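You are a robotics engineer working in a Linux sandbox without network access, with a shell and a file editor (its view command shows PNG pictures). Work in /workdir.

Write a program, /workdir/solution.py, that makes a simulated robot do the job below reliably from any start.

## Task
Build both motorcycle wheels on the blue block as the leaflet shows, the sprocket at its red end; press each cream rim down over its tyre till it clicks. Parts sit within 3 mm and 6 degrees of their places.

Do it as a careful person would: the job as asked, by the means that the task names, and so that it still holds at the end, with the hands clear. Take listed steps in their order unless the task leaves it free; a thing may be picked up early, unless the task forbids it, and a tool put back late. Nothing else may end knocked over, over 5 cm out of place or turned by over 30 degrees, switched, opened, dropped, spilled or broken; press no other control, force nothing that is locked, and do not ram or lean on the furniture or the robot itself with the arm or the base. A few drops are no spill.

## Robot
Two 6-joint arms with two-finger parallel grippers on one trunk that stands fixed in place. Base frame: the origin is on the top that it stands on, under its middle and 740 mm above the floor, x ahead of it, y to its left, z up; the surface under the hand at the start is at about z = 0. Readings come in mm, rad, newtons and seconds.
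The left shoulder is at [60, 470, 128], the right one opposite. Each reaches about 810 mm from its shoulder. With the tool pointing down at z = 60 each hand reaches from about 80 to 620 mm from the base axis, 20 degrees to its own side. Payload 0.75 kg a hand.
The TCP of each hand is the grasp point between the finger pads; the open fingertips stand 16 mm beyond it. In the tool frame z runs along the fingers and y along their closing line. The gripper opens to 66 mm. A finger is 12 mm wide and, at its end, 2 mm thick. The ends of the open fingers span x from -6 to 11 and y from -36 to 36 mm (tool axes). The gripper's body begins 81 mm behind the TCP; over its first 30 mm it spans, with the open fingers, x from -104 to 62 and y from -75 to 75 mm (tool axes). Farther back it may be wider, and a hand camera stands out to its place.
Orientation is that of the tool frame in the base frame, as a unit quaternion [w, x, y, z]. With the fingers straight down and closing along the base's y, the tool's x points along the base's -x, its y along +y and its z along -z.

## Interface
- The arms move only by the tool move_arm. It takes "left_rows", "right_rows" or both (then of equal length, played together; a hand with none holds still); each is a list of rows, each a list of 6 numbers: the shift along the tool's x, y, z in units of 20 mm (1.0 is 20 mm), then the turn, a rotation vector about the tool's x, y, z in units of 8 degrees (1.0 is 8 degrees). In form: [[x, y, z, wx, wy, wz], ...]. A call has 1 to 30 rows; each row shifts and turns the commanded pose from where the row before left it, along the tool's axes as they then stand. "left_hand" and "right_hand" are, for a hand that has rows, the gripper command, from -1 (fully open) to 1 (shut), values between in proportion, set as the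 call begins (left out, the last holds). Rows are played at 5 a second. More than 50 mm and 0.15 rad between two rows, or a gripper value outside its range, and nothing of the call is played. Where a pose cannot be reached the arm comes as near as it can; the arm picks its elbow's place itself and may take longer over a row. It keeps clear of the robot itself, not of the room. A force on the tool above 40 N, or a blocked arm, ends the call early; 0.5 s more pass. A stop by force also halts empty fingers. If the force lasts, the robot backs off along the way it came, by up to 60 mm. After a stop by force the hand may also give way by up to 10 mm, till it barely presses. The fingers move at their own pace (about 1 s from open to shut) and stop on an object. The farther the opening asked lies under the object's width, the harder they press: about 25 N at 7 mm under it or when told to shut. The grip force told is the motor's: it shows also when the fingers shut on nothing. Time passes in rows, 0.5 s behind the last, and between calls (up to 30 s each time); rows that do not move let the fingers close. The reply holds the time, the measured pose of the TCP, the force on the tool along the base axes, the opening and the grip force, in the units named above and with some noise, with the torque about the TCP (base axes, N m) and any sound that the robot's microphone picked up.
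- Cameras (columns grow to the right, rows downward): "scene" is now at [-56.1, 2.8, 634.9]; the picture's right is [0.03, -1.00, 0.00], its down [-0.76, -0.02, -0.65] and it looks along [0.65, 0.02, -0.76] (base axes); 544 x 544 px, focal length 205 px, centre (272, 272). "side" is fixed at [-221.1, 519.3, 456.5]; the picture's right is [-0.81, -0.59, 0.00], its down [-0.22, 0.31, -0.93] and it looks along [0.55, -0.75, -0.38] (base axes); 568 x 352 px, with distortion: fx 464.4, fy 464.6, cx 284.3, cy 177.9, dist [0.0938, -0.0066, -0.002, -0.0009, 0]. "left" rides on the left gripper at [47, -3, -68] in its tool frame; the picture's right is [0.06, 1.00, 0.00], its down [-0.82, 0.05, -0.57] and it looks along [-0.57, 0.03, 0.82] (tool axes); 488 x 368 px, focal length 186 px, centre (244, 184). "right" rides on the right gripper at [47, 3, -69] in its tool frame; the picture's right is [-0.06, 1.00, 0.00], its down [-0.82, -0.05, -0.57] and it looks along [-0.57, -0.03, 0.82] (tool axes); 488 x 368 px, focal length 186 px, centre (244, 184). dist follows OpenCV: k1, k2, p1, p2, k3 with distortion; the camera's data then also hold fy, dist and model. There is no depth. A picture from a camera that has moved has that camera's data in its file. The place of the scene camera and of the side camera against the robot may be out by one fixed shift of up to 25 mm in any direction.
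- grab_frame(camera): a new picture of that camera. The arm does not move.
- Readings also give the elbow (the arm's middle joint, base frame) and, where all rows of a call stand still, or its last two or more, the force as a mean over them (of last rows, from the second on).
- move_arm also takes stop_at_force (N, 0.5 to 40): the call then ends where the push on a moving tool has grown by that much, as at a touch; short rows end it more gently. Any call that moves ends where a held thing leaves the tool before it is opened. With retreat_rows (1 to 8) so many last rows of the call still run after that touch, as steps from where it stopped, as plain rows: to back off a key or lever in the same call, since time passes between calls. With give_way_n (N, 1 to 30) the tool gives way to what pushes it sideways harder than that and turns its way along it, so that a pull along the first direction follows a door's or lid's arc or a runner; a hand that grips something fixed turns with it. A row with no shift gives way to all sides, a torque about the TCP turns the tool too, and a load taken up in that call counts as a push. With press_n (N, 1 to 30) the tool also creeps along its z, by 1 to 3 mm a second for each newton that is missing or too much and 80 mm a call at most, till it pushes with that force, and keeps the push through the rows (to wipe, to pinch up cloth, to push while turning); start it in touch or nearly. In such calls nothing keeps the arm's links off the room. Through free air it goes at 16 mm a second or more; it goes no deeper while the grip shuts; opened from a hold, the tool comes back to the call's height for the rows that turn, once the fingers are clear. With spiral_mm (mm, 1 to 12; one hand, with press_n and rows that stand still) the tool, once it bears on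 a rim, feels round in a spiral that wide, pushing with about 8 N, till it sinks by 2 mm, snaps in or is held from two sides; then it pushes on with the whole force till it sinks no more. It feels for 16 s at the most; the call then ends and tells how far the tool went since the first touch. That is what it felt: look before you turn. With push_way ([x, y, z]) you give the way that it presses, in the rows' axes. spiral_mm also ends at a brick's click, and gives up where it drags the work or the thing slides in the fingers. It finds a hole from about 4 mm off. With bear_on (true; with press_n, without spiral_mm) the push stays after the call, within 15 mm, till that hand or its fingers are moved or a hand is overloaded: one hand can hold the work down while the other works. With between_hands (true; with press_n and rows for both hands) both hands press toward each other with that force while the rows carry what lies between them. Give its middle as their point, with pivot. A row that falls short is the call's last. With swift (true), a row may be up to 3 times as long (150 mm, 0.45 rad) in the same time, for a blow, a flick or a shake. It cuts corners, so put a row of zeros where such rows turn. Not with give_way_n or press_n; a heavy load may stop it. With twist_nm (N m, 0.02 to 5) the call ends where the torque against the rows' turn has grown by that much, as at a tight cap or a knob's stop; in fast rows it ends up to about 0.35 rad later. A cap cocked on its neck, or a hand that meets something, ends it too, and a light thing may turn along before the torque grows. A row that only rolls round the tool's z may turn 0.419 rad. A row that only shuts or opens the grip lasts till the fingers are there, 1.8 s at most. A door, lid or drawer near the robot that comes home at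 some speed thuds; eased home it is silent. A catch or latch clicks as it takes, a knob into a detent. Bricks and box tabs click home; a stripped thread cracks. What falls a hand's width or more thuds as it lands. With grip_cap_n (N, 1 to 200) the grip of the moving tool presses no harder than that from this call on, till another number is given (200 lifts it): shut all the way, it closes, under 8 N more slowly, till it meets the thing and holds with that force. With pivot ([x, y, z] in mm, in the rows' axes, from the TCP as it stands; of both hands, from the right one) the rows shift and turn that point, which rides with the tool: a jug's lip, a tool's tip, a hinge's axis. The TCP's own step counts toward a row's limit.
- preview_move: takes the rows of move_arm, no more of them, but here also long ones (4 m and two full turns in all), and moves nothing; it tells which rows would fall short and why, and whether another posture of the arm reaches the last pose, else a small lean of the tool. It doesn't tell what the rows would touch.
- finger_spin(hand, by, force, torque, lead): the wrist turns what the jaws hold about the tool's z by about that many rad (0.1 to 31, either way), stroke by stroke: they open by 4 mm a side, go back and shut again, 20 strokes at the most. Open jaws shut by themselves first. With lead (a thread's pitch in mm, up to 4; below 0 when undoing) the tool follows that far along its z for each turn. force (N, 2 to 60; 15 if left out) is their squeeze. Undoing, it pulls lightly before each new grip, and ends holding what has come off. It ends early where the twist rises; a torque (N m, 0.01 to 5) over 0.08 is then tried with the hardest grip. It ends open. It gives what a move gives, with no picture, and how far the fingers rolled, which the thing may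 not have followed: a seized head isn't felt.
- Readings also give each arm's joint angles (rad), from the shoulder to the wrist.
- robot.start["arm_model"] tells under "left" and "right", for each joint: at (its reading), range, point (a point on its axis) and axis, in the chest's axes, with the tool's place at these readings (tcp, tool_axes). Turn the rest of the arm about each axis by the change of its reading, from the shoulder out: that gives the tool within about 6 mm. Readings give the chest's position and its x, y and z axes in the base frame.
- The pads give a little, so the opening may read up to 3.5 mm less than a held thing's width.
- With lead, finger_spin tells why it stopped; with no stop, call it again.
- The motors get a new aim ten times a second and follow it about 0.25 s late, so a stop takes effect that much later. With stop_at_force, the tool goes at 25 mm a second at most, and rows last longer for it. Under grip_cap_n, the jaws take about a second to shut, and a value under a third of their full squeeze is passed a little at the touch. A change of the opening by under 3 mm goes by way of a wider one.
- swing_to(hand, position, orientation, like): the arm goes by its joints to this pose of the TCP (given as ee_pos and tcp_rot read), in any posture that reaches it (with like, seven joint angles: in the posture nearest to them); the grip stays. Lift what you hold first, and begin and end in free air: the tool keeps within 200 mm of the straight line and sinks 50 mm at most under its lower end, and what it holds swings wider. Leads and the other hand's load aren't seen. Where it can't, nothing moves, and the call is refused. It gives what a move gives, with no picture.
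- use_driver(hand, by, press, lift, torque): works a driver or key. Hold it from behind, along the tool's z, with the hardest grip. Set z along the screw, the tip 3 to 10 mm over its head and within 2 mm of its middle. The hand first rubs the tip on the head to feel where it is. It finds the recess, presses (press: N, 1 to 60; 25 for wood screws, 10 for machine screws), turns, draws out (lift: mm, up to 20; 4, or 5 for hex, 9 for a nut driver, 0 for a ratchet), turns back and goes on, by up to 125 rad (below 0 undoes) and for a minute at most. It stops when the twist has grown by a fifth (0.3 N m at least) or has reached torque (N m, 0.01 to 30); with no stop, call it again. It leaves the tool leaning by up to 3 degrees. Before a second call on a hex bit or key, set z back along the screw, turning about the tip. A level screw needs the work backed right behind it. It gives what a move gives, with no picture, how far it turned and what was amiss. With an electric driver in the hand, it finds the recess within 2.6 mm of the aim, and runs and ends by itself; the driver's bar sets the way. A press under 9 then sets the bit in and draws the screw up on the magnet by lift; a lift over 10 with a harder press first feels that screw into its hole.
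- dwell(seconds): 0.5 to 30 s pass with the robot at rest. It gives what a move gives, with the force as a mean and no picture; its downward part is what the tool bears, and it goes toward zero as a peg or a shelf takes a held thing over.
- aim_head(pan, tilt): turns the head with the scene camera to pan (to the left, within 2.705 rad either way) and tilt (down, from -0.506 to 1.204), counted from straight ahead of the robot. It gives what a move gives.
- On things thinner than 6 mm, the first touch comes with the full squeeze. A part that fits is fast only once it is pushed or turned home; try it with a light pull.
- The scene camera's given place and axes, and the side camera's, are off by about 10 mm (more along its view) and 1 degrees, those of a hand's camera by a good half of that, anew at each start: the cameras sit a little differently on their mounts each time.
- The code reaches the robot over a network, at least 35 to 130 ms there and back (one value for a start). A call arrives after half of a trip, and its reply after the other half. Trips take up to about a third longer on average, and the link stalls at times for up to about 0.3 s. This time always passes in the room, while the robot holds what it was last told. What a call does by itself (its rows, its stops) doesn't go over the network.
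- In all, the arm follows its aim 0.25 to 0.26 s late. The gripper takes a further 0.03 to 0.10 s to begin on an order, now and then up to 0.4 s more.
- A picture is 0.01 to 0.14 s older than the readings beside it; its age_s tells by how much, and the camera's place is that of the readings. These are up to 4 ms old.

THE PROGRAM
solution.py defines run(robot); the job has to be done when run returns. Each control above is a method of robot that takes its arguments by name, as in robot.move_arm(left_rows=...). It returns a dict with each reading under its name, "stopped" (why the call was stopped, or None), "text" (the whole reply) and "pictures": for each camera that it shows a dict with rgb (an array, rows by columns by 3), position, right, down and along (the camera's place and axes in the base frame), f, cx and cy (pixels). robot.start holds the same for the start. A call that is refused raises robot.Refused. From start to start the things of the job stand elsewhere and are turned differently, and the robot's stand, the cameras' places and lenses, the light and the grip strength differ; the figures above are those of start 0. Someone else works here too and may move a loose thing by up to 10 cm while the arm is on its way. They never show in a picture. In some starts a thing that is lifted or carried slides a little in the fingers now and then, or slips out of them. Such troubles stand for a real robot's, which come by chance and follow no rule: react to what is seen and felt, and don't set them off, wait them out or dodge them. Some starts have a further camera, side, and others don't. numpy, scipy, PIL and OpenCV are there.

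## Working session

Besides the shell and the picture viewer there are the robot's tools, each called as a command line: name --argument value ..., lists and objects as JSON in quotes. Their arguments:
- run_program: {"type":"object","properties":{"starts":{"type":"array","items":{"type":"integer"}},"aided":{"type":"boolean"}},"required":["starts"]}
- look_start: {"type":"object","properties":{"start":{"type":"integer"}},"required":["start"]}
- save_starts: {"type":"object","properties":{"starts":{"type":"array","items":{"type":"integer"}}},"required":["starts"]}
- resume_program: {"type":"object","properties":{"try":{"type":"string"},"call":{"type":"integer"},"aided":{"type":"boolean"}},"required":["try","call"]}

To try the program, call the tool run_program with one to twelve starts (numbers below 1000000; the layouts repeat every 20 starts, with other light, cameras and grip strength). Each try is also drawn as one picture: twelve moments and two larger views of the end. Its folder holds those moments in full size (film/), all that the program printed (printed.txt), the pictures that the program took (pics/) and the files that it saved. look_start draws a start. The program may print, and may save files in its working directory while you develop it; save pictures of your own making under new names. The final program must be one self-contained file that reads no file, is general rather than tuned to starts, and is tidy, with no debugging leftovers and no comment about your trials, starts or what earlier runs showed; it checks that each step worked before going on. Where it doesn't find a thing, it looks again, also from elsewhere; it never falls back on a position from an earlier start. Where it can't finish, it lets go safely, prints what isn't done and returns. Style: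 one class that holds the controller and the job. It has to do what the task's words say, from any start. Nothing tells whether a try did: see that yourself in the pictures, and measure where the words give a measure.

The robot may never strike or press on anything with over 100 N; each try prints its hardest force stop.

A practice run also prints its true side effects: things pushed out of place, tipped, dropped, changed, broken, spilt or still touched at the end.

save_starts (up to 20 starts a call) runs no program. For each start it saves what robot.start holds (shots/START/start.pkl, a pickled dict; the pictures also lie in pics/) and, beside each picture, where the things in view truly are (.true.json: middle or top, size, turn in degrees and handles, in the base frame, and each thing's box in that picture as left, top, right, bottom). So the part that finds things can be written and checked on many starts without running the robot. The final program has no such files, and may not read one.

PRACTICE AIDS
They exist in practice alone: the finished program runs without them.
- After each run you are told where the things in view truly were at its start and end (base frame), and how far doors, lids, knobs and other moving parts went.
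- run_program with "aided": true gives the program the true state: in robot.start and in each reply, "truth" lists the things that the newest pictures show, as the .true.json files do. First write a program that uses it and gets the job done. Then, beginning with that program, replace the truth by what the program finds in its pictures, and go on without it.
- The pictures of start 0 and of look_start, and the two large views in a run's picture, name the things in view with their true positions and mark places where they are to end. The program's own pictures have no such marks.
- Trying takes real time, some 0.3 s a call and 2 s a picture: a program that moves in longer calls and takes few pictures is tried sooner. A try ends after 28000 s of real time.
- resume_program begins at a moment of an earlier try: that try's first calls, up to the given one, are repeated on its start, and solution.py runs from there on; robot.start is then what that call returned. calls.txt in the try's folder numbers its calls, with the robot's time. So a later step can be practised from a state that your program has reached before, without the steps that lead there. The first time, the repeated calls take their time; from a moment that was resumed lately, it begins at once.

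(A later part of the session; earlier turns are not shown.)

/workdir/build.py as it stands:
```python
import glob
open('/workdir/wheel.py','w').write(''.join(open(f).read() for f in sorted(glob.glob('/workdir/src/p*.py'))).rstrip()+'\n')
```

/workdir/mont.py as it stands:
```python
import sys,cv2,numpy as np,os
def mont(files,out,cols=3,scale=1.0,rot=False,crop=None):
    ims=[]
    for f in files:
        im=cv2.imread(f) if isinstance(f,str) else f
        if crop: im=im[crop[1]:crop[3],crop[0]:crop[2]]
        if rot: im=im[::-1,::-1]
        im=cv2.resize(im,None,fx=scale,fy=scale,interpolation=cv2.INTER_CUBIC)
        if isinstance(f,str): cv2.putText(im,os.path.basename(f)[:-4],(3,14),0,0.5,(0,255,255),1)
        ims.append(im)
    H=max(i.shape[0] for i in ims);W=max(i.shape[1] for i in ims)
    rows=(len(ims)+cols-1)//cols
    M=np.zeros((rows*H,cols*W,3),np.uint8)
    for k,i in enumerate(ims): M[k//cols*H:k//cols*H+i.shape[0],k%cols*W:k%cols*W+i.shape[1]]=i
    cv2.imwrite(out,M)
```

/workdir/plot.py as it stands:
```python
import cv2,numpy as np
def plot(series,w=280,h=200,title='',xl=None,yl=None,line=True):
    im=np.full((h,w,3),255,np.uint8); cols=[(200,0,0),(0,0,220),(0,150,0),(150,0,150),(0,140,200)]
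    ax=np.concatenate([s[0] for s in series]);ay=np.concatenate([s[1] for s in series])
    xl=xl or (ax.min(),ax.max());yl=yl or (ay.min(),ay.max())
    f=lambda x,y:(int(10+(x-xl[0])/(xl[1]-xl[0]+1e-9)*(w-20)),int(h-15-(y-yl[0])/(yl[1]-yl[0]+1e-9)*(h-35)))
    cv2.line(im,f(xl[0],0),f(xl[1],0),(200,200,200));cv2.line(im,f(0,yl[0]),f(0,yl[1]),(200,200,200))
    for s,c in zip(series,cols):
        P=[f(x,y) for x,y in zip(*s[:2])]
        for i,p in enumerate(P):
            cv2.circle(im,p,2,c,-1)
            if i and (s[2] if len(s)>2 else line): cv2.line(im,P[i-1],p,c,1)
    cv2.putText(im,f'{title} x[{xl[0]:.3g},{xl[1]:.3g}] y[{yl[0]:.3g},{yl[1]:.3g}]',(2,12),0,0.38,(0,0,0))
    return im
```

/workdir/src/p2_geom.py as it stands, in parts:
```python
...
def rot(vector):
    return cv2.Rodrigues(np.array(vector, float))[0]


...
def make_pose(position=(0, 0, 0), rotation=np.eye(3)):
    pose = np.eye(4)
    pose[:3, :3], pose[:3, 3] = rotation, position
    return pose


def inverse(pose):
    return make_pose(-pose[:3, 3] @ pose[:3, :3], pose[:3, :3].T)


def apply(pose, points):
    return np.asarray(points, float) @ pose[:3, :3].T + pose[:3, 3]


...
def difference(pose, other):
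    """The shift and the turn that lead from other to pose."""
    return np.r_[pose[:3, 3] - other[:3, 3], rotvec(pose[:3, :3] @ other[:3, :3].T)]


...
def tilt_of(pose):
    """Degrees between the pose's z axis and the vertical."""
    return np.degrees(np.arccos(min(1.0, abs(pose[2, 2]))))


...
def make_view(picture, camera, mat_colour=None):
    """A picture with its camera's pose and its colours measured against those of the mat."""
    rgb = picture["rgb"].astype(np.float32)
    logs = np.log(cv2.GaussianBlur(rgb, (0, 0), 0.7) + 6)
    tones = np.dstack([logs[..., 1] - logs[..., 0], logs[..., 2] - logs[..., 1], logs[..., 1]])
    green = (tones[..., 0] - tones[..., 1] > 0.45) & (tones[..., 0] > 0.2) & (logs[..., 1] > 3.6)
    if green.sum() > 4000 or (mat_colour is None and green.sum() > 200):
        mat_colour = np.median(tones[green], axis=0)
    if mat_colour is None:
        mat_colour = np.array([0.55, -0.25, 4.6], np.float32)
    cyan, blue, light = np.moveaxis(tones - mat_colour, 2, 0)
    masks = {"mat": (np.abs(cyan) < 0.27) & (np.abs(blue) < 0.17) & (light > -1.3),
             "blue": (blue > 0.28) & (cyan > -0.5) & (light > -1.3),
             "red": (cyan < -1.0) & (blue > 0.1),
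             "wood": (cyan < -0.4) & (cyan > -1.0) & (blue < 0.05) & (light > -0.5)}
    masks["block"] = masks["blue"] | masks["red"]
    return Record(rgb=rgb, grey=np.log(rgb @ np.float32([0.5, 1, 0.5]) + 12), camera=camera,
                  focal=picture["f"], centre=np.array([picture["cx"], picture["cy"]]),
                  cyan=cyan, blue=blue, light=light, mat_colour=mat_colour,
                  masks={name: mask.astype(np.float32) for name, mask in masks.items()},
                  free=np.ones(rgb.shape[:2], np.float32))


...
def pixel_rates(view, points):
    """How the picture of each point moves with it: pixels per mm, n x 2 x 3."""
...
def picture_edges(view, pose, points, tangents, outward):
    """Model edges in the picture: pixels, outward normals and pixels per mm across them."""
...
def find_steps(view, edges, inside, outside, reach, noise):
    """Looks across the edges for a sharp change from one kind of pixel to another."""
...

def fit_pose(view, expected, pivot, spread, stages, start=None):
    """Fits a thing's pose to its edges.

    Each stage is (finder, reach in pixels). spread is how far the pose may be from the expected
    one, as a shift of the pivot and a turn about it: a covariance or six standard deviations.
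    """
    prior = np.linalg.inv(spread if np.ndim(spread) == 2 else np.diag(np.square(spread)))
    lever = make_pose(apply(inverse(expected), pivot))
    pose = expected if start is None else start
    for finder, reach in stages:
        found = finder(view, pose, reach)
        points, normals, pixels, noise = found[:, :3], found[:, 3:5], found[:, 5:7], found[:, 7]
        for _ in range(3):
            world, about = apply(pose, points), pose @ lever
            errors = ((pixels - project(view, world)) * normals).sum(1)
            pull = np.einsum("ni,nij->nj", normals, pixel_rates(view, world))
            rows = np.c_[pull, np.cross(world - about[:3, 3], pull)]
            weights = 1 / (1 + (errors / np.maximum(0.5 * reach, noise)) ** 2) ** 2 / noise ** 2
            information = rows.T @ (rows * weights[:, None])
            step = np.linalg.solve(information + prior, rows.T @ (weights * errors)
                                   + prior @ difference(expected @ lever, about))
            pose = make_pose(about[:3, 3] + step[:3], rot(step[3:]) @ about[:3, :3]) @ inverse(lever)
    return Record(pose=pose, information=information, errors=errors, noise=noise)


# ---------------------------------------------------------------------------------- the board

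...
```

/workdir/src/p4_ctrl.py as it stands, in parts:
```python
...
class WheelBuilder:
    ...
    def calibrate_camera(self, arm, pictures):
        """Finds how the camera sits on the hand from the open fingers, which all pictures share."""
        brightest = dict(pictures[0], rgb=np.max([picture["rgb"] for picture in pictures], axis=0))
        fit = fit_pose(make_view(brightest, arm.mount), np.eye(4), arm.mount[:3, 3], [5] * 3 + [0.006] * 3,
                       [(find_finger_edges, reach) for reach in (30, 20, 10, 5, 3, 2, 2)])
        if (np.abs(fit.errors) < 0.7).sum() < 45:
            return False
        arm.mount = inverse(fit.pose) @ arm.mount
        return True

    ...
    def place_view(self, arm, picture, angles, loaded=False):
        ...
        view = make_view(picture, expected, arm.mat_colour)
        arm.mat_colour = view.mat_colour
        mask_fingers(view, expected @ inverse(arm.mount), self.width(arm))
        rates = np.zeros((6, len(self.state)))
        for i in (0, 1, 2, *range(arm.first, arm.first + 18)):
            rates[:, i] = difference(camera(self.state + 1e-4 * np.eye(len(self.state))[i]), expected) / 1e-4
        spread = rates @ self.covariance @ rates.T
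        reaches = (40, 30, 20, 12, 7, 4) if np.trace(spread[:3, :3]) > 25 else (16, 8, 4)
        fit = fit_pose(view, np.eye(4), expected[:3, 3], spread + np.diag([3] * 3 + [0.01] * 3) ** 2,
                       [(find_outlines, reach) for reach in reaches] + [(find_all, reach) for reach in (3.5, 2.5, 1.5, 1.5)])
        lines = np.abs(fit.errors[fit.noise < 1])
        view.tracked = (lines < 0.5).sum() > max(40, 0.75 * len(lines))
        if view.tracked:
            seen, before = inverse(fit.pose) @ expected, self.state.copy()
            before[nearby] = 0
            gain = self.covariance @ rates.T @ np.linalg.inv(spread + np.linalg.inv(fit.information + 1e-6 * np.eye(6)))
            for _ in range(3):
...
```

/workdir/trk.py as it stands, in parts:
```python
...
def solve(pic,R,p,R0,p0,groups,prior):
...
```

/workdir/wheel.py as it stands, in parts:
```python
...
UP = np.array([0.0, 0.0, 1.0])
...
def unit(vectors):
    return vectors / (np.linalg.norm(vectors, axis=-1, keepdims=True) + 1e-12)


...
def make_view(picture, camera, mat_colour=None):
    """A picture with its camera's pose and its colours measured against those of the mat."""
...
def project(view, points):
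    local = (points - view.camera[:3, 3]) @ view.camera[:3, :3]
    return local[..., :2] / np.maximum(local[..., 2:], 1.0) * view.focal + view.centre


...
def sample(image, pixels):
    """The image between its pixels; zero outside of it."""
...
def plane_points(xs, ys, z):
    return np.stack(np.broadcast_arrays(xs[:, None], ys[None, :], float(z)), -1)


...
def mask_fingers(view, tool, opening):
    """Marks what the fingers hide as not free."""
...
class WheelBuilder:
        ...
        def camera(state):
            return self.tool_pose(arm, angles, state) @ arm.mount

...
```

View /workdir/v/a.png

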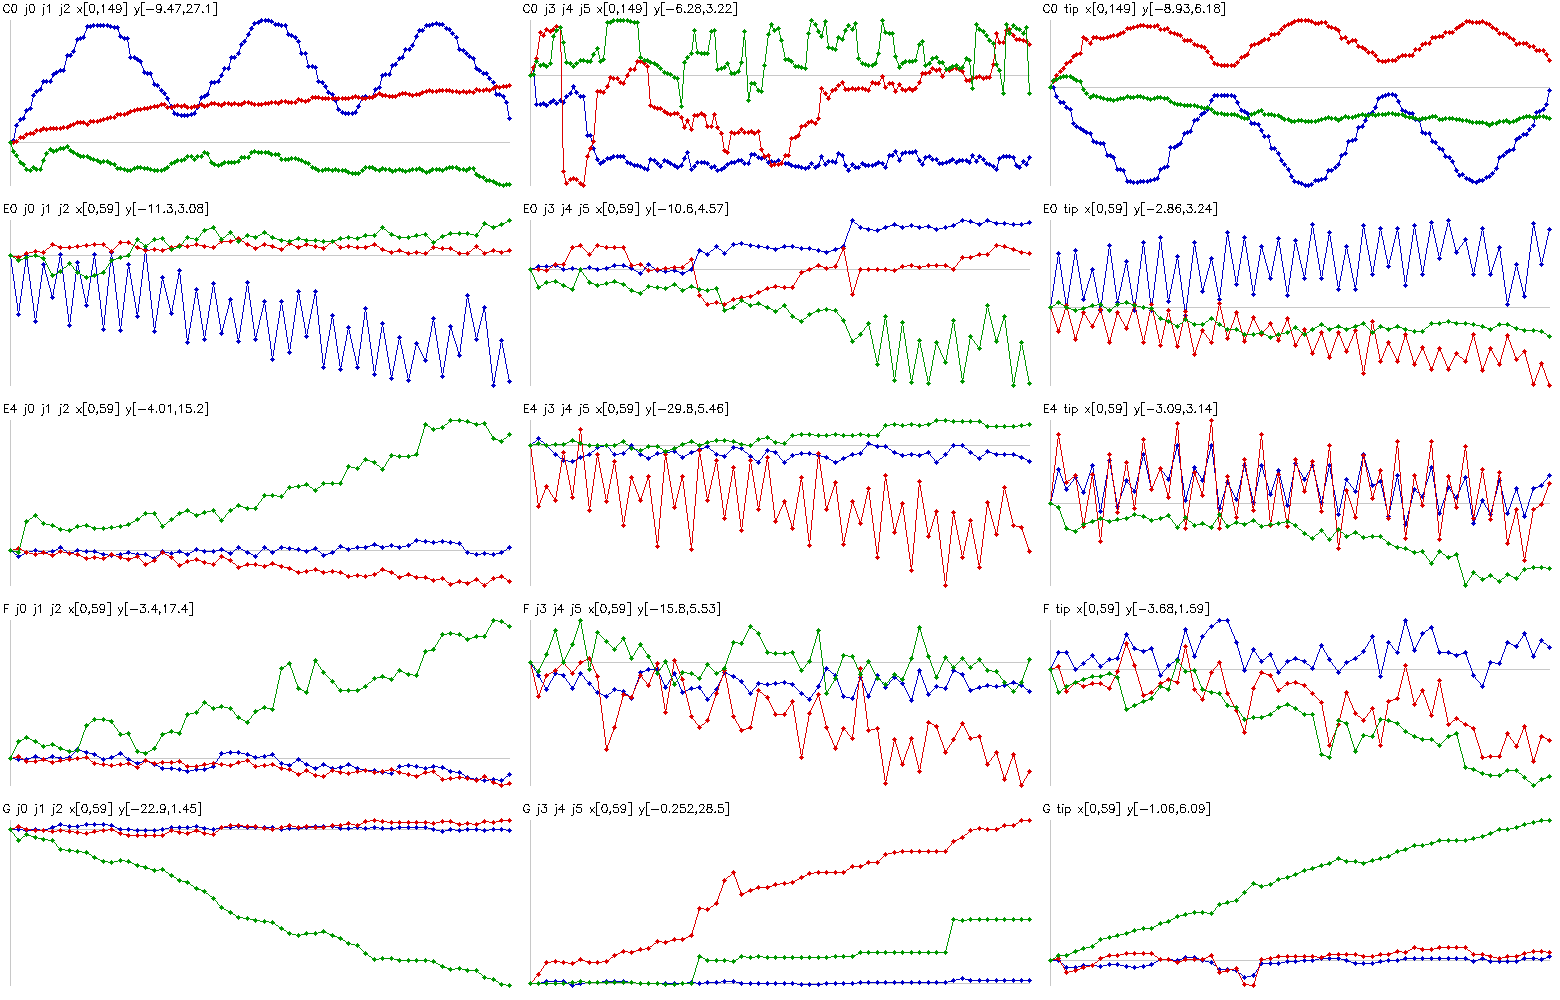

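```bash
cd /workdir
cat > ds.py <<'EOF'
import sys; sys.path.insert(0,'/workdir')
import pickle,glob,numpy as np,cv2
import wheel
from wheel import *
from mont import mont
from plot import plot
np.set_printoptions(suppress=True,linewidth=200,precision=2)
KIND={'brake drum':'drum','chain sprocket':'sprocket','grey wheel core':'core','treaded tyre':'tyre','cream wheel rim':'rim'}
def load(run):
    L=pickle.load(open(run+'/log.pkl','rb')); T=L['truth']
    c=[t['centre'] for t in T if t['name']=='wheel block'][0]; O=np.array([c[0]-30,c[1],0])
    V=[]
    for n,d in enumerate(L['views']):
        v=make_view(d['pic'],d['camera'],d['mat_colour']); mask_fingers(v,d['tool'],d['width'])
        v.tool=d['tool'];v.tag=d['tag'];v.tracked=d['tracked'];v.hand=d['hand'];v.n=n;v.d=d
        v.truth=[Record(kind=KIND[t['name']],c=np.array(t['centre'])-O,tilt=t['tilt']) for t in (d['truth'] or []) if t['name'] in KIND]
        V.append(v)
    return V,[Record(kind=KIND[t['name']],c=np.array(t['centre'])-O,tilt=t['tilt']) for t in T if t['name'] in KIND],O
def crop(v,p,half=40,out=200,img=None):
    c=project(v,np.array(p,float)); s=v.focal/((p-v.camera[:3,3])@v.camera[:3,2])*half*2/out
    M=np.array([[s,0,c[0]-0.5-s*(out/2-0.5)],[0,s,c[1]-0.5-s*(out/2-0.5)]])
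    im=cv2.warpAffine(np.ascontiguousarray(v.rgb[...,::-1]) if img is None else img,M,(out,out),flags=cv2.INTER_CUBIC|cv2.WARP_INVERSE_MAP).clip(0,255).astype(np.uint8)
    return im,(lambda px:(np.asarray(px)-c)/s+out/2-0.5)
def dots(im,P,col):
    for p in P: cv2.circle(im,(int(p[0]*16),int(p[1]*16)),12,col,-1,cv2.LINE_AA,4)
RUNS=sorted(glob.glob('/workdir/runs/010_start*'))+['/workdir/runs/009_start0']
EOF
cat > a1.py <<'EOF'
from ds import *
ims={k:[] for k in KIND.values()}
for r in RUNS:
    V,T,O=load(r); seen=set()
    for v in V:
        if v.tag!='survey' and v.tag[3]==20:
            ims[v.tag[0]].append(crop(v,v.tag[1],40 if v.tag[0] in('tyre','rim','core') else 22,170)[0])
mont(ims['drum'][:9]+ims['sprocket'][:9]+ims['core'][:18]+ims['rim'][:18]+ims['tyre'][:18],'v/a.png',cols=9)
print({k:len(x) for k,x in ims.items()})
print(V[0].d['truth'][0])
EOF
python3 a1.py
```

```text
{'drum': 9, 'sprocket': 9, 'core': 18, 'tyre': 18, 'rim': 18}
{'name': 'brake drum', 'centre': [253.0, -12.0, 23.0], 'size': [23.0, 22.0, 9.0], 'yaw': -90.0, 'tilt': 0, 'foot_top_z': [18.0, 27.0]}
```

View /workdir/v/a.png

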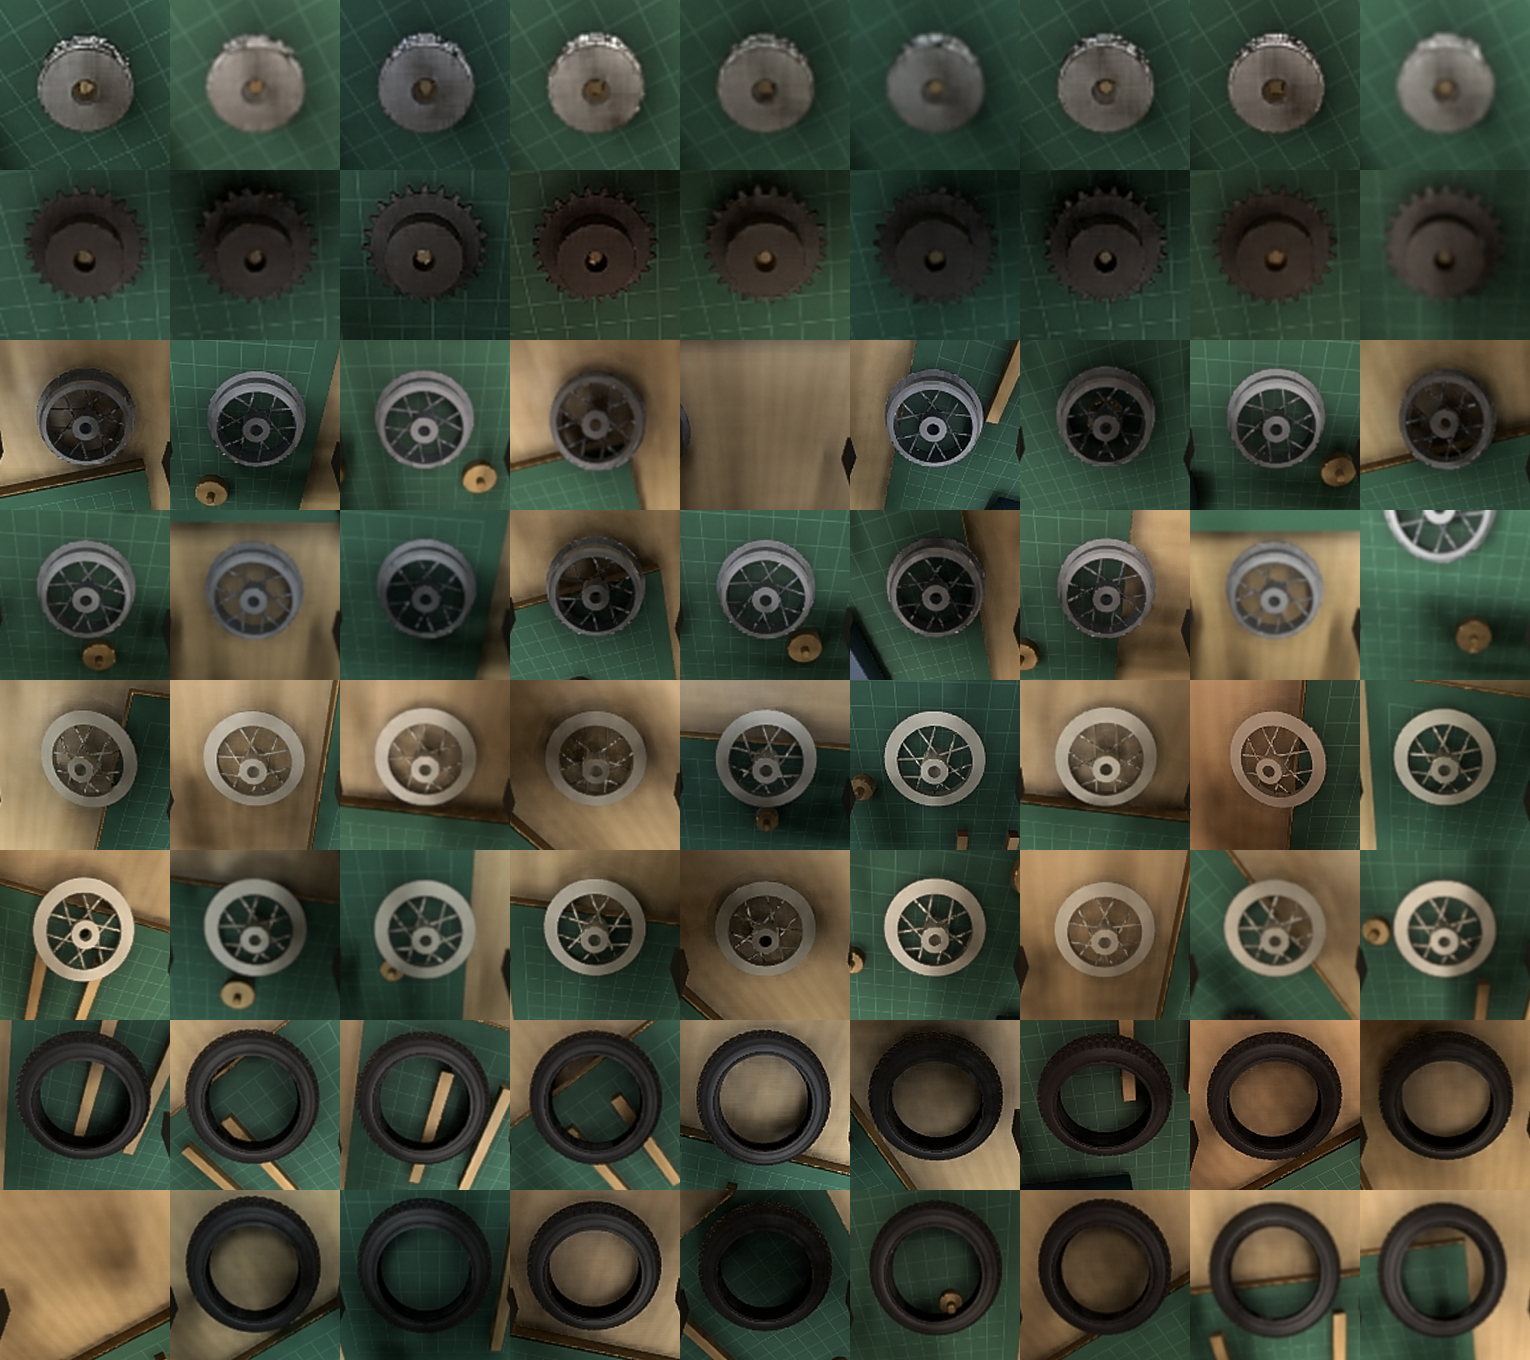

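```bash
cd /workdir; cat > a2.py <<'EOF'
from ds import *
S={k:[] for k in ['drum','sprocket','core','tyre','rim','wood','mat','block']}
RING={'drum':(7,4.5),'sprocket':(6.5,4.3),'core':(19.5,5),'tyre':(26,6),'rim':(20.5,-1)}
a=np.linspace(0,6.28,16,endpoint=False); U=np.c_[np.cos(a),np.sin(a),0*a]
def get(v,P):
    px=project(v,P); ok=(sample(v.free,px)>0.99)
    return np.c_[sample(v.cyan,px),sample(v.blue,px),sample(v.light,px)][ok]
rng=np.random.default_rng(0)
for r in RUNS:
    V,T,O=load(r)
    for v in V:
        if not v.tracked: continue
        if v.tag!='survey' and v.tag[3]==45: continue
        for t in v.truth:
            if t.tilt>2 or np.linalg.norm(t.c-v.camera[:3,3])>330 or unit(v.camera[:3,3]-t.c)[2]<0.7: continue
            R,z=RING[t.kind]; S[t.kind].append(get(v,t.c+U*R+UP*z))
            P=t.c+U*40; P[:,2]=0
            off=(np.abs(P[:,0])>150)|(np.abs(P[:,1])>240); S['wood'].append(get(v,P[off]))
            P[:,2]=11; on=(np.abs(P[:,0])<120)&(np.abs(P[:,1])<210)&((np.abs(P[:,0]-30)>60)|(np.abs(P[:,1])>110)); S['mat'].append(get(v,P[on]))
        S['block'].append(get(v,np.c_[rng.uniform(10,60,10),rng.uniform(-30,30,10),[29.2]*10]))
cols={'drum':(255,0,255),'sprocket':(0,0,255),'core':(255,128,0),'tyre':(0,0,0),'rim':(0,200,200),'wood':(0,90,160),'mat':(0,170,0),'block':(200,0,0)}
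ims=[]
for (i,j,xl,yl) in ((0,1,(-1.2,0.4),(-0.5,1.0)),(1,2,(-0.5,1.0),(-2.2,1.3)),(0,2,(-1.2,0.4),(-2.2,1.3))):
    im=np.full((520,520,3),255,np.uint8)
    for g in np.arange(-2.5,2,0.25):
        x=int((g-xl[0])/(xl[1]-xl[0])*520);y=int(520-(g-yl[0])/(yl[1]-yl[0])*520)
        cv2.line(im,(x,0),(x,520),(225,225,225));cv2.line(im,(0,y),(520,y),(225,225,225));cv2.putText(im,str(g),(x,515),0,0.35,0);cv2.putText(im,str(g),(0,y),0,0.35,0)
    for k in S:
        X=np.vstack(S[k]); X=X[rng.permutation(len(X))[:600]]
        for x in X: cv2.circle(im,(int((x[i]-xl[0])/(xl[1]-xl[0])*520),int(520-(x[j]-yl[0])/(yl[1]-yl[0])*520)),1,cols[k],-1)
    ims.append(im)
for k in S: X=np.vstack(S[k]); print(k,len(X),np.percentile(X,[3,50,97],axis=0).T.ravel())
mont(ims,'v/a.png')
EOF
python3 a2.py
```

```text
drum 614 [-0.47 -0.44 -0.36  0.12  0.16  0.24 -0.17  0.45  0.93]
sprocket 675 [-0.51 -0.48 -0.44  0.11  0.14  0.17 -0.62 -0.27  0.05]
core 835 [-0.47 -0.4  -0.33  0.14  0.21  0.24 -0.41  0.11  0.49]
tyre 367 [-0.52 -0.44 -0.39  0.07  0.18  0.21 -1.5  -0.76 -0.3 ]
rim 735 [-0.47 -0.44 -0.4   0.06  0.11  0.18 -0.05  0.6   0.82]
wood 505 [-0.61 -0.56 -0.51 -0.15 -0.09 -0.01 -0.36  0.32  0.69]
mat 2173 [-0.36  0.    0.02 -0.08 -0.    0.02 -0.62  0.    0.19]
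block 653 [-0.28 -0.19 -0.13  0.35  0.43  0.47 -0.24 -0.03  0.12]
```

View /workdir/v/a.png

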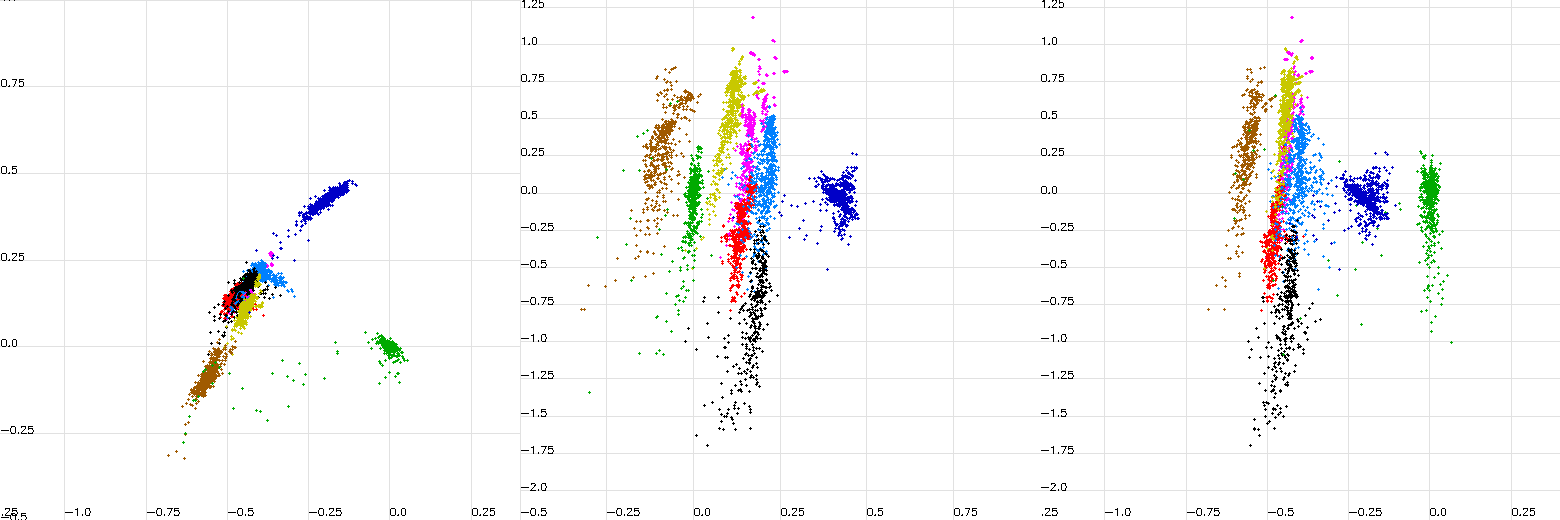

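```bash
cd /workdir; python3 - <<'EOF'
s=open('src/p2_geom.py').read()
old=s[s.index("def fit_pose"):s.index("# ---------------------------------------------------------------------------------- the board")]
new='''def fit_pose(views, expected, pivot, spread, stages, start=None):
    """Fits a thing's pose to its edges in the views.

    Each stage is (finder, reach in pixels). spread is how far the pose may be from the expected
    one, as a shift of the pivot and a turn about it: a covariance or six standard deviations.
    """
    prior = np.linalg.inv(spread if np.ndim(spread) == 2 else np.diag(np.square(spread)))
    lever = make_pose(apply(inverse(expected), pivot))
    pose = expected if start is None else start
    for finder, reach in stages:
        found = [finder(view, pose, reach) for view in views]
        noise = np.vstack(found)[:, 7]
        for _ in range(3):
            about, errors, rows = pose @ lever, [], []
            for view, edges in zip(views, found):
                world, normals = apply(pose, edges[:, :3]), edges[:, 3:5]
                pull = np.einsum("ni,nij->nj", normals, pixel_rates(view, world))
                errors.append(((edges[:, 5:7] - project(view, world)) * normals).sum(1))
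                rows.append(np.c_[pull, np.cross(world - about[:3, 3], pull)])
            errors, rows = np.concatenate(errors), np.vstack(rows)
            weights = 1 / (1 + (errors / np.maximum(0.5 * reach, noise)) ** 2) ** 2 / noise ** 2
            information = rows.T @ (rows * weights[:, None])
            step = np.linalg.solve(information + prior, rows.T @ (weights * errors)
                                   + prior @ difference(expected @ lever, about))
            pose = make_pose(about[:3, 3] + step[:3], rot(step[3:]) @ about[:3, :3]) @ inverse(lever)
    return Record(pose=pose, information=information, errors=errors, noise=noise)


'''
s=s.replace(old,new)
s=s.replace('''    masks["block"] = masks["blue"] | masks["red"]
''','''    masks["block"] = masks["blue"] | masks["red"]
    masks["part"] = (np.clip((blue - 0.04 * light + 0.05) / 0.1, 0, 1) * np.clip((-0.17 - cyan) / 0.14, 0, 1)
                     * (cyan > -0.7) * np.clip((0.38 - blue) / 0.08, 0, 1))
    masks["ground"], masks["any"] = 1 - masks["part"], np.ones_like(light)
''')
open('src/p2_geom.py','w').write(s)
s=open('src/p4_ctrl.py').read()
s=s.replace("fit_pose(make_view(brightest, arm.mount),","fit_pose([make_view(brightest, arm.mount)],").replace("fit = fit_pose(view, np.eye(4)","fit = fit_pose([view], np.eye(4)")
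open('src/p4_ctrl.py','w').write(s)
EOF
cat > src/p3_parts.py <<'EOF'


# ---------------------------------------------------------------------------------- the parts

# A part's frame lies in the middle of its underside. Sections are lists of (radius, height):
# "outer" and "inner" give its outline, "rings" are further edges with the side that faces away.
SHAPES = {
    "drum": Record(radius=11.2, height=9.0, outer=[(11.2, 0), (11.2, 9)], inner=None, rings=[(3.3, 9, -1)]),
    "sprocket": Record(radius=14.5, height=8.7, outer=[(13.7, 0), (13.7, 1.8), (9.5, 8.7)], inner=None,
                       rings=[(9.5, 8.7, 1), (2.7, 8.7, -1)]),
    "core": Record(radius=23.6, height=10.0, outer=[(23.6, 0), (23.6, 1.9), (21, 10)], inner=[(17.6, 10)],
                   rings=[(21, 10, 1), (6.2, 10, 1), (2.3, 10, -1)]),
    "tyre": Record(radius=31.0, height=12.3, outer=[(28, 0.5), (30.3, 3.5), (31, 6.5), (30.3, 9.3), (28, 12)],
                   inner=[(21.3, 0.5), (21.3, 12)], rings=[]),
    "rim": Record(radius=23.7, height=13.3, outer=[(23.7, 5)], inner=[(17.4, 5)],
                  rings=[(6.2, 13.3, 1), (2.3, 13.3, -1)])}


def circle(count):
    angles = np.arange(count) * 2 * np.pi / count
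    return np.c_[np.cos(angles), np.sin(angles), np.zeros(count)]


def round_edges(view, pose, section, side):
    """The outer (side 1) or inner (-1) outline of a body turned from a convex section."""
    section = np.array(section, float)
    radial = circle(int(10 + 2.5 * section[0, 0]))
    sight = apply(inverse(pose), view.camera[:3, 3]) - radial * section[0, 0] - UP * section[0, 1]
    facing = side * np.c_[sight[:, 2], -(sight * radial).sum(1)]
    chosen = section[(facing @ section.T).argmax(1)]
    return picture_edges(view, pose, radial * chosen[:, :1] + UP * chosen[:, 1:], np.cross(UP, radial), side * radial)


def part_edges(view, pose, kind, fine):
    shape = SHAPES[kind]
    loops = [(shape.outer, 1)] + [(shape.inner, -1)] * bool(shape.inner)
    loops += [([(radius, height)], side) for radius, height, side in shape.rings if fine]
    return [round_edges(view, pose, *loop) for loop in loops]


def edge_finder(kind):
    """From afar only changes of colour count as a part's edges; from near, any sharp change does."""
    def finder(view, pose, reach):
        outside = view.masks["any" if reach < 3 else "ground"]
        return np.vstack([find_steps(view, edges, view.masks["part"], outside, reach, max(0.6, reach / 4))
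                          for edges in part_edges(view, pose, kind, reach < 3)])
    return finder


def agreement(view, pose, kind):
    """The share of a part's visible edges that are found in place, and the share that is visible."""
    loops = part_edges(view, pose, kind, True)
    seen = np.concatenate([edges.seen for edges in loops])
    return len(edge_finder(kind)(view, pose, 0.9)) / max(seen.sum(), 1), seen.mean()


def fit_part(views, kind, expected, spread, reaches=(8, 6, 4, 2.5, 1.5, 1.5), start=None):
    finder = edge_finder(kind)
    return fit_pose(views, expected, apply(expected, UP * 6), spread, [(finder, reach) for reach in reaches], start).pose
EOF
python3 build.py
cat > a3.py <<'EOF'
from ds import *
import time
HZ={'drum':4.5,'sprocket':4.4,'core':5,'tyre':6.2,'rim':6.3}
ims={k:[] for k in KIND.values()}; R={k:[] for k in KIND.values()}; out=[]
for r in RUNS:
    V,T,O=load(r)
    for i,v in enumerate(V):
        if v.tag!='survey' and v.tag[3]==20:
            k,c,tilt,_=v.tag
            if not any(np.linalg.norm(t.c-c)<2 for t in v.truth): continue
            P0=make_pose(c-UP*HZ[k]); t0=time.time()
            P=fit_part([v],k,P0,[5,5,5,.3,.3,.3]); dt=time.time()-t0
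            P2=fit_part([v,V[i-1]]+[u for u in V if u.tag=='survey' and u.tracked and agreement(u,P,k)[1]>.5 and unit(u.camera[:3,3]-c)[2]>.6],k,P0,[5,5,5,.3,.3,.3],(2.5,1.5,1.5),P)
            im,f=crop(v,c,40 if k in('tyre','rim','core') else 22,170)
            for e in part_edges(v,P,k,True): dots(im,f(e.pixels),(0,0,255))
            cv2.putText(im,f'{tilt} {tilt_of(P):.1f} {tilt_of(P2):.1f} {agreement(v,P,k)[0]:.2f}',(2,12),0,0.42,(0,255,255)); ims[k].append(im)
            R[k].append(np.r_[apply(P,UP*HZ[k])-c,apply(P2,UP*HZ[k])-c,tilt_of(P)-tilt,tilt_of(P2)-tilt,agreement(v,P,k)[0],dt])
            out.append((r,i,k,P2,tilt))
for k in R: X=np.array(R[k]); print(k,'mean',X.mean(0),'\n    std',X.std(0))
pickle.dump(out,open('fits.pkl','wb'))
mont(ims['drum'][:9]+ims['sprocket'][:9]+ims['core'][:18]+ims['rim'][:18]+ims['tyre'][:18],'v/a.png',cols=9)
EOF
python3 a3.py
```

```text
drum mean [-0.9  -1.05  2.88 -0.08  0.05 -0.01  3.65  2.05  0.91  0.01] 
    std [0.25 0.35 0.84 0.06 0.09 0.16 1.62 0.8  0.03 0.  ]
sprocket mean [-0.29 -1.04  3.21 -0.19 -0.81  2.16  2.84  2.64  0.77  0.01] 
    std [0.21 1.25 0.95 0.13 0.79 1.79 2.13 0.82 0.07 0.  ]
core mean [ 0.55  0.67 -0.08  0.32  0.54  0.16 -0.5  -0.02  0.89  0.02] 
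    std [0.4  0.39 1.06 0.31 0.27 0.39 4.15 1.9  0.1  0.  ]
tyre mean [ 0.34 -0.14 -0.44  0.17 -0.2  -0.09  0.28  0.12  0.86  0.01] 
    std [0.64 0.66 1.12 0.34 0.3  0.3  2.05 0.39 0.14 0.  ]
rim mean [-0.1   0.3   0.98 -0.13  0.25  0.46  0.38  0.42  0.99  0.01] 
    std [0.3  0.65 0.37 0.23 0.36 0.14 0.35 0.88 0.01 0.  ]
```

View /workdir/v/a.png

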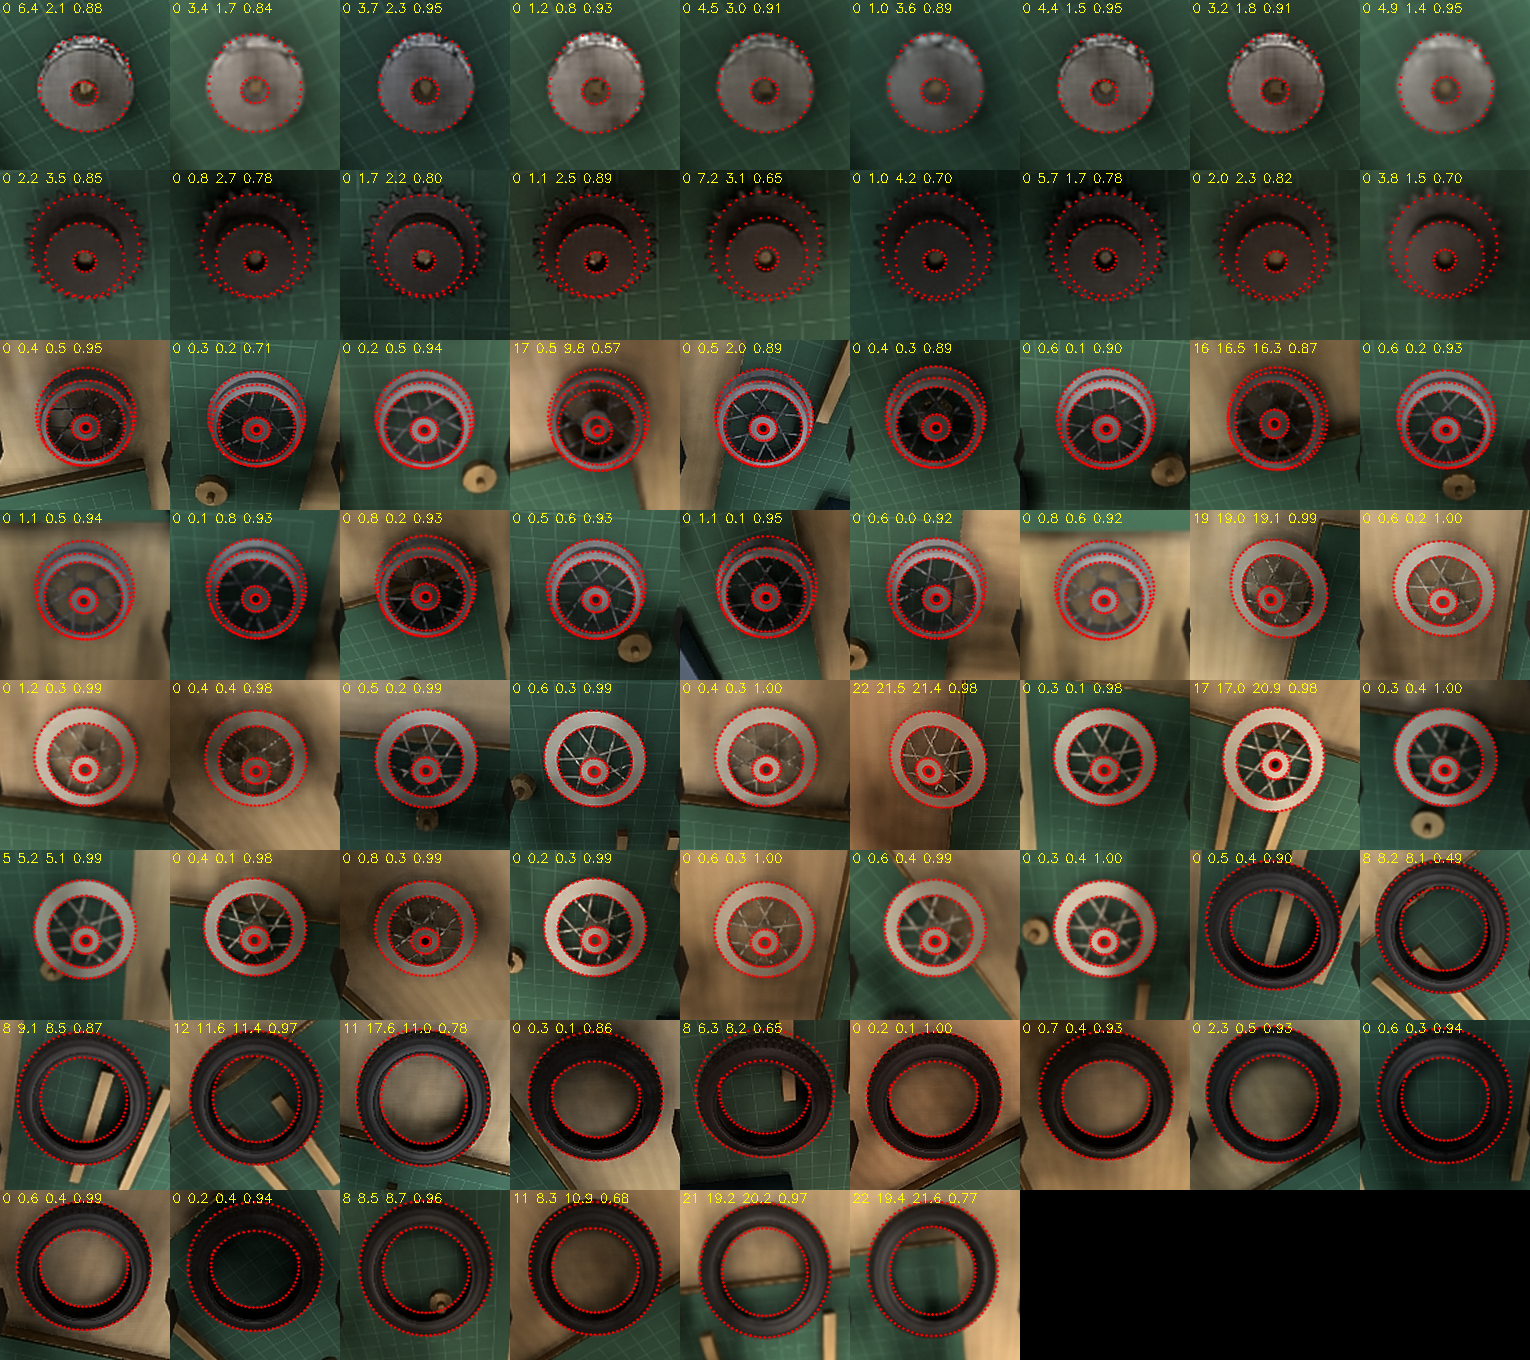

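```bash
cd /workdir; cat > a4.py <<'EOF'
from ds import *
F=pickle.load(open('fits.pkl','rb')); D={}; cache={}
for r,i,k,P,tilt in F:
    if tilt>0: continue
    if r not in cache: cache={r:load(r)}
    V=cache[r][0]
    # snap to support
    c=apply(P,UP*6); z=min((0,11,18),key=lambda z:abs(z-P[2,3])); P=make_pose([c[0],c[1],z])
    if k=='drum': P=make_pose([-72,38,18])
    if k=='sprocket': P=make_pose([-72,-30,18])
    for v in (V[i],):
        if not v.tracked: continue
        eye=v.camera[:3,3]-P[:3,3]; a0=np.arctan2(eye[1],eye[0])
        for n,e in enumerate(part_edges(v,P,k,True)):
            m=find_steps(v,e,v.masks['part'],v.masks['any'],2,1)
            off=((m[:,5:7]-project(v,apply(P,m[:,:3])))*m[:,3:5]).sum(1)/np.median(e.scale)
            a=(np.arctan2(m[:,1],m[:,0])-a0+np.pi)%(2*np.pi)-np.pi
            D.setdefault((k,n),[]).append(np.c_[np.degrees(a),off])
ims=[]
for key in sorted(D):
    X=np.vstack(D[key]); b=np.arange(-180,180,20); md=np.array([np.median(X[(X[:,0]>=u)&(X[:,0]<u+20),1]) if ((X[:,0]>=u)&(X[:,0]<u+20)).any() else 0 for u in b])
    ims.append(plot([(X[:,0],X[:,1],False),(b+10,md)],w=380,h=220,title=str(key),yl=(-1.2,1.2),xl=(-180,180)))
mont(ims,'v/a.png',cols=4)
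EOF
python3 a4.py
```

```text
(no output)
```

View /workdir/v/a.png

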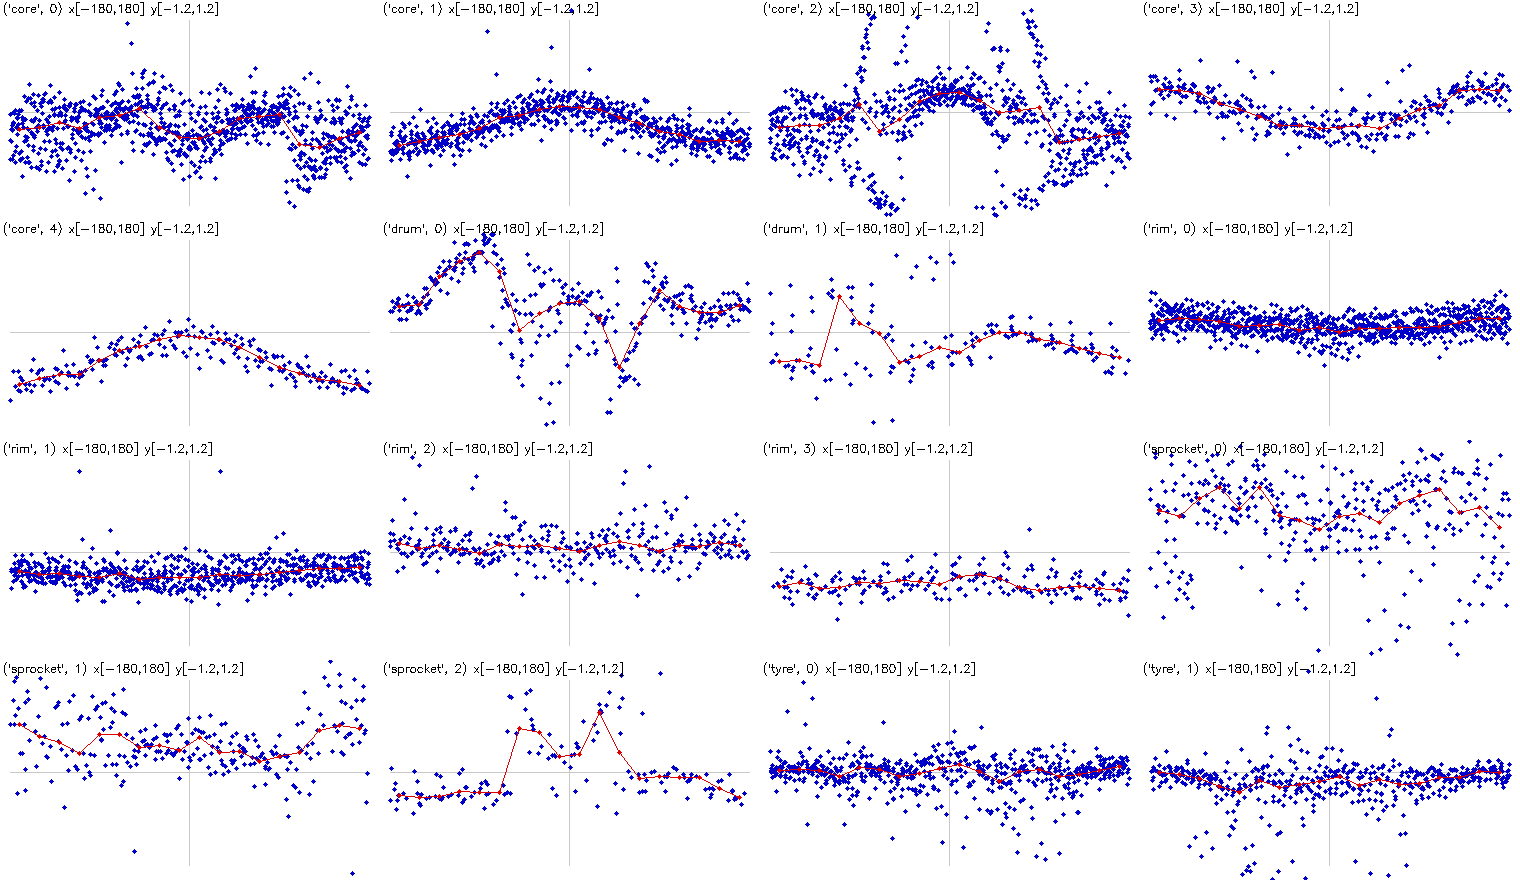

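```bash
cd /workdir; cat > a5.py <<'EOF'
from ds import *
ims=[]
for k,c in (('drum',(-72,38)),('sprocket',(-72,-30))):
  for r in [RUNS[i] for i in (0,2,3,6,7)]:
    V,T,O=load(r)
    v=[v for v in V if v.tag!='survey' and v.tag[0]==k and v.tag[3]==20][0]
    g=np.linspace(17,-17,306); P=plane_points(g+c[0],g+c[1],27 if k=='drum' else 26.7)
    px=project(v,P).astype(np.float32)-0.5
    im=cv2.remap(v.rgb[...,::-1].copy(),px,None,cv2.INTER_CUBIC); im=(im/np.percentile(im,99)*255).clip(0,255).astype(np.uint8)
    for R in ((11.2,3.3) if k=='drum' else (9.5,2.7)): dots(im,152.5+circle(24)[:,:2]*R*9,(0,0,255))
    ims.append(im)
mont(ims,'v/a.png',cols=5)
EOF
python3 a5.py
```

```text
(no output)
```

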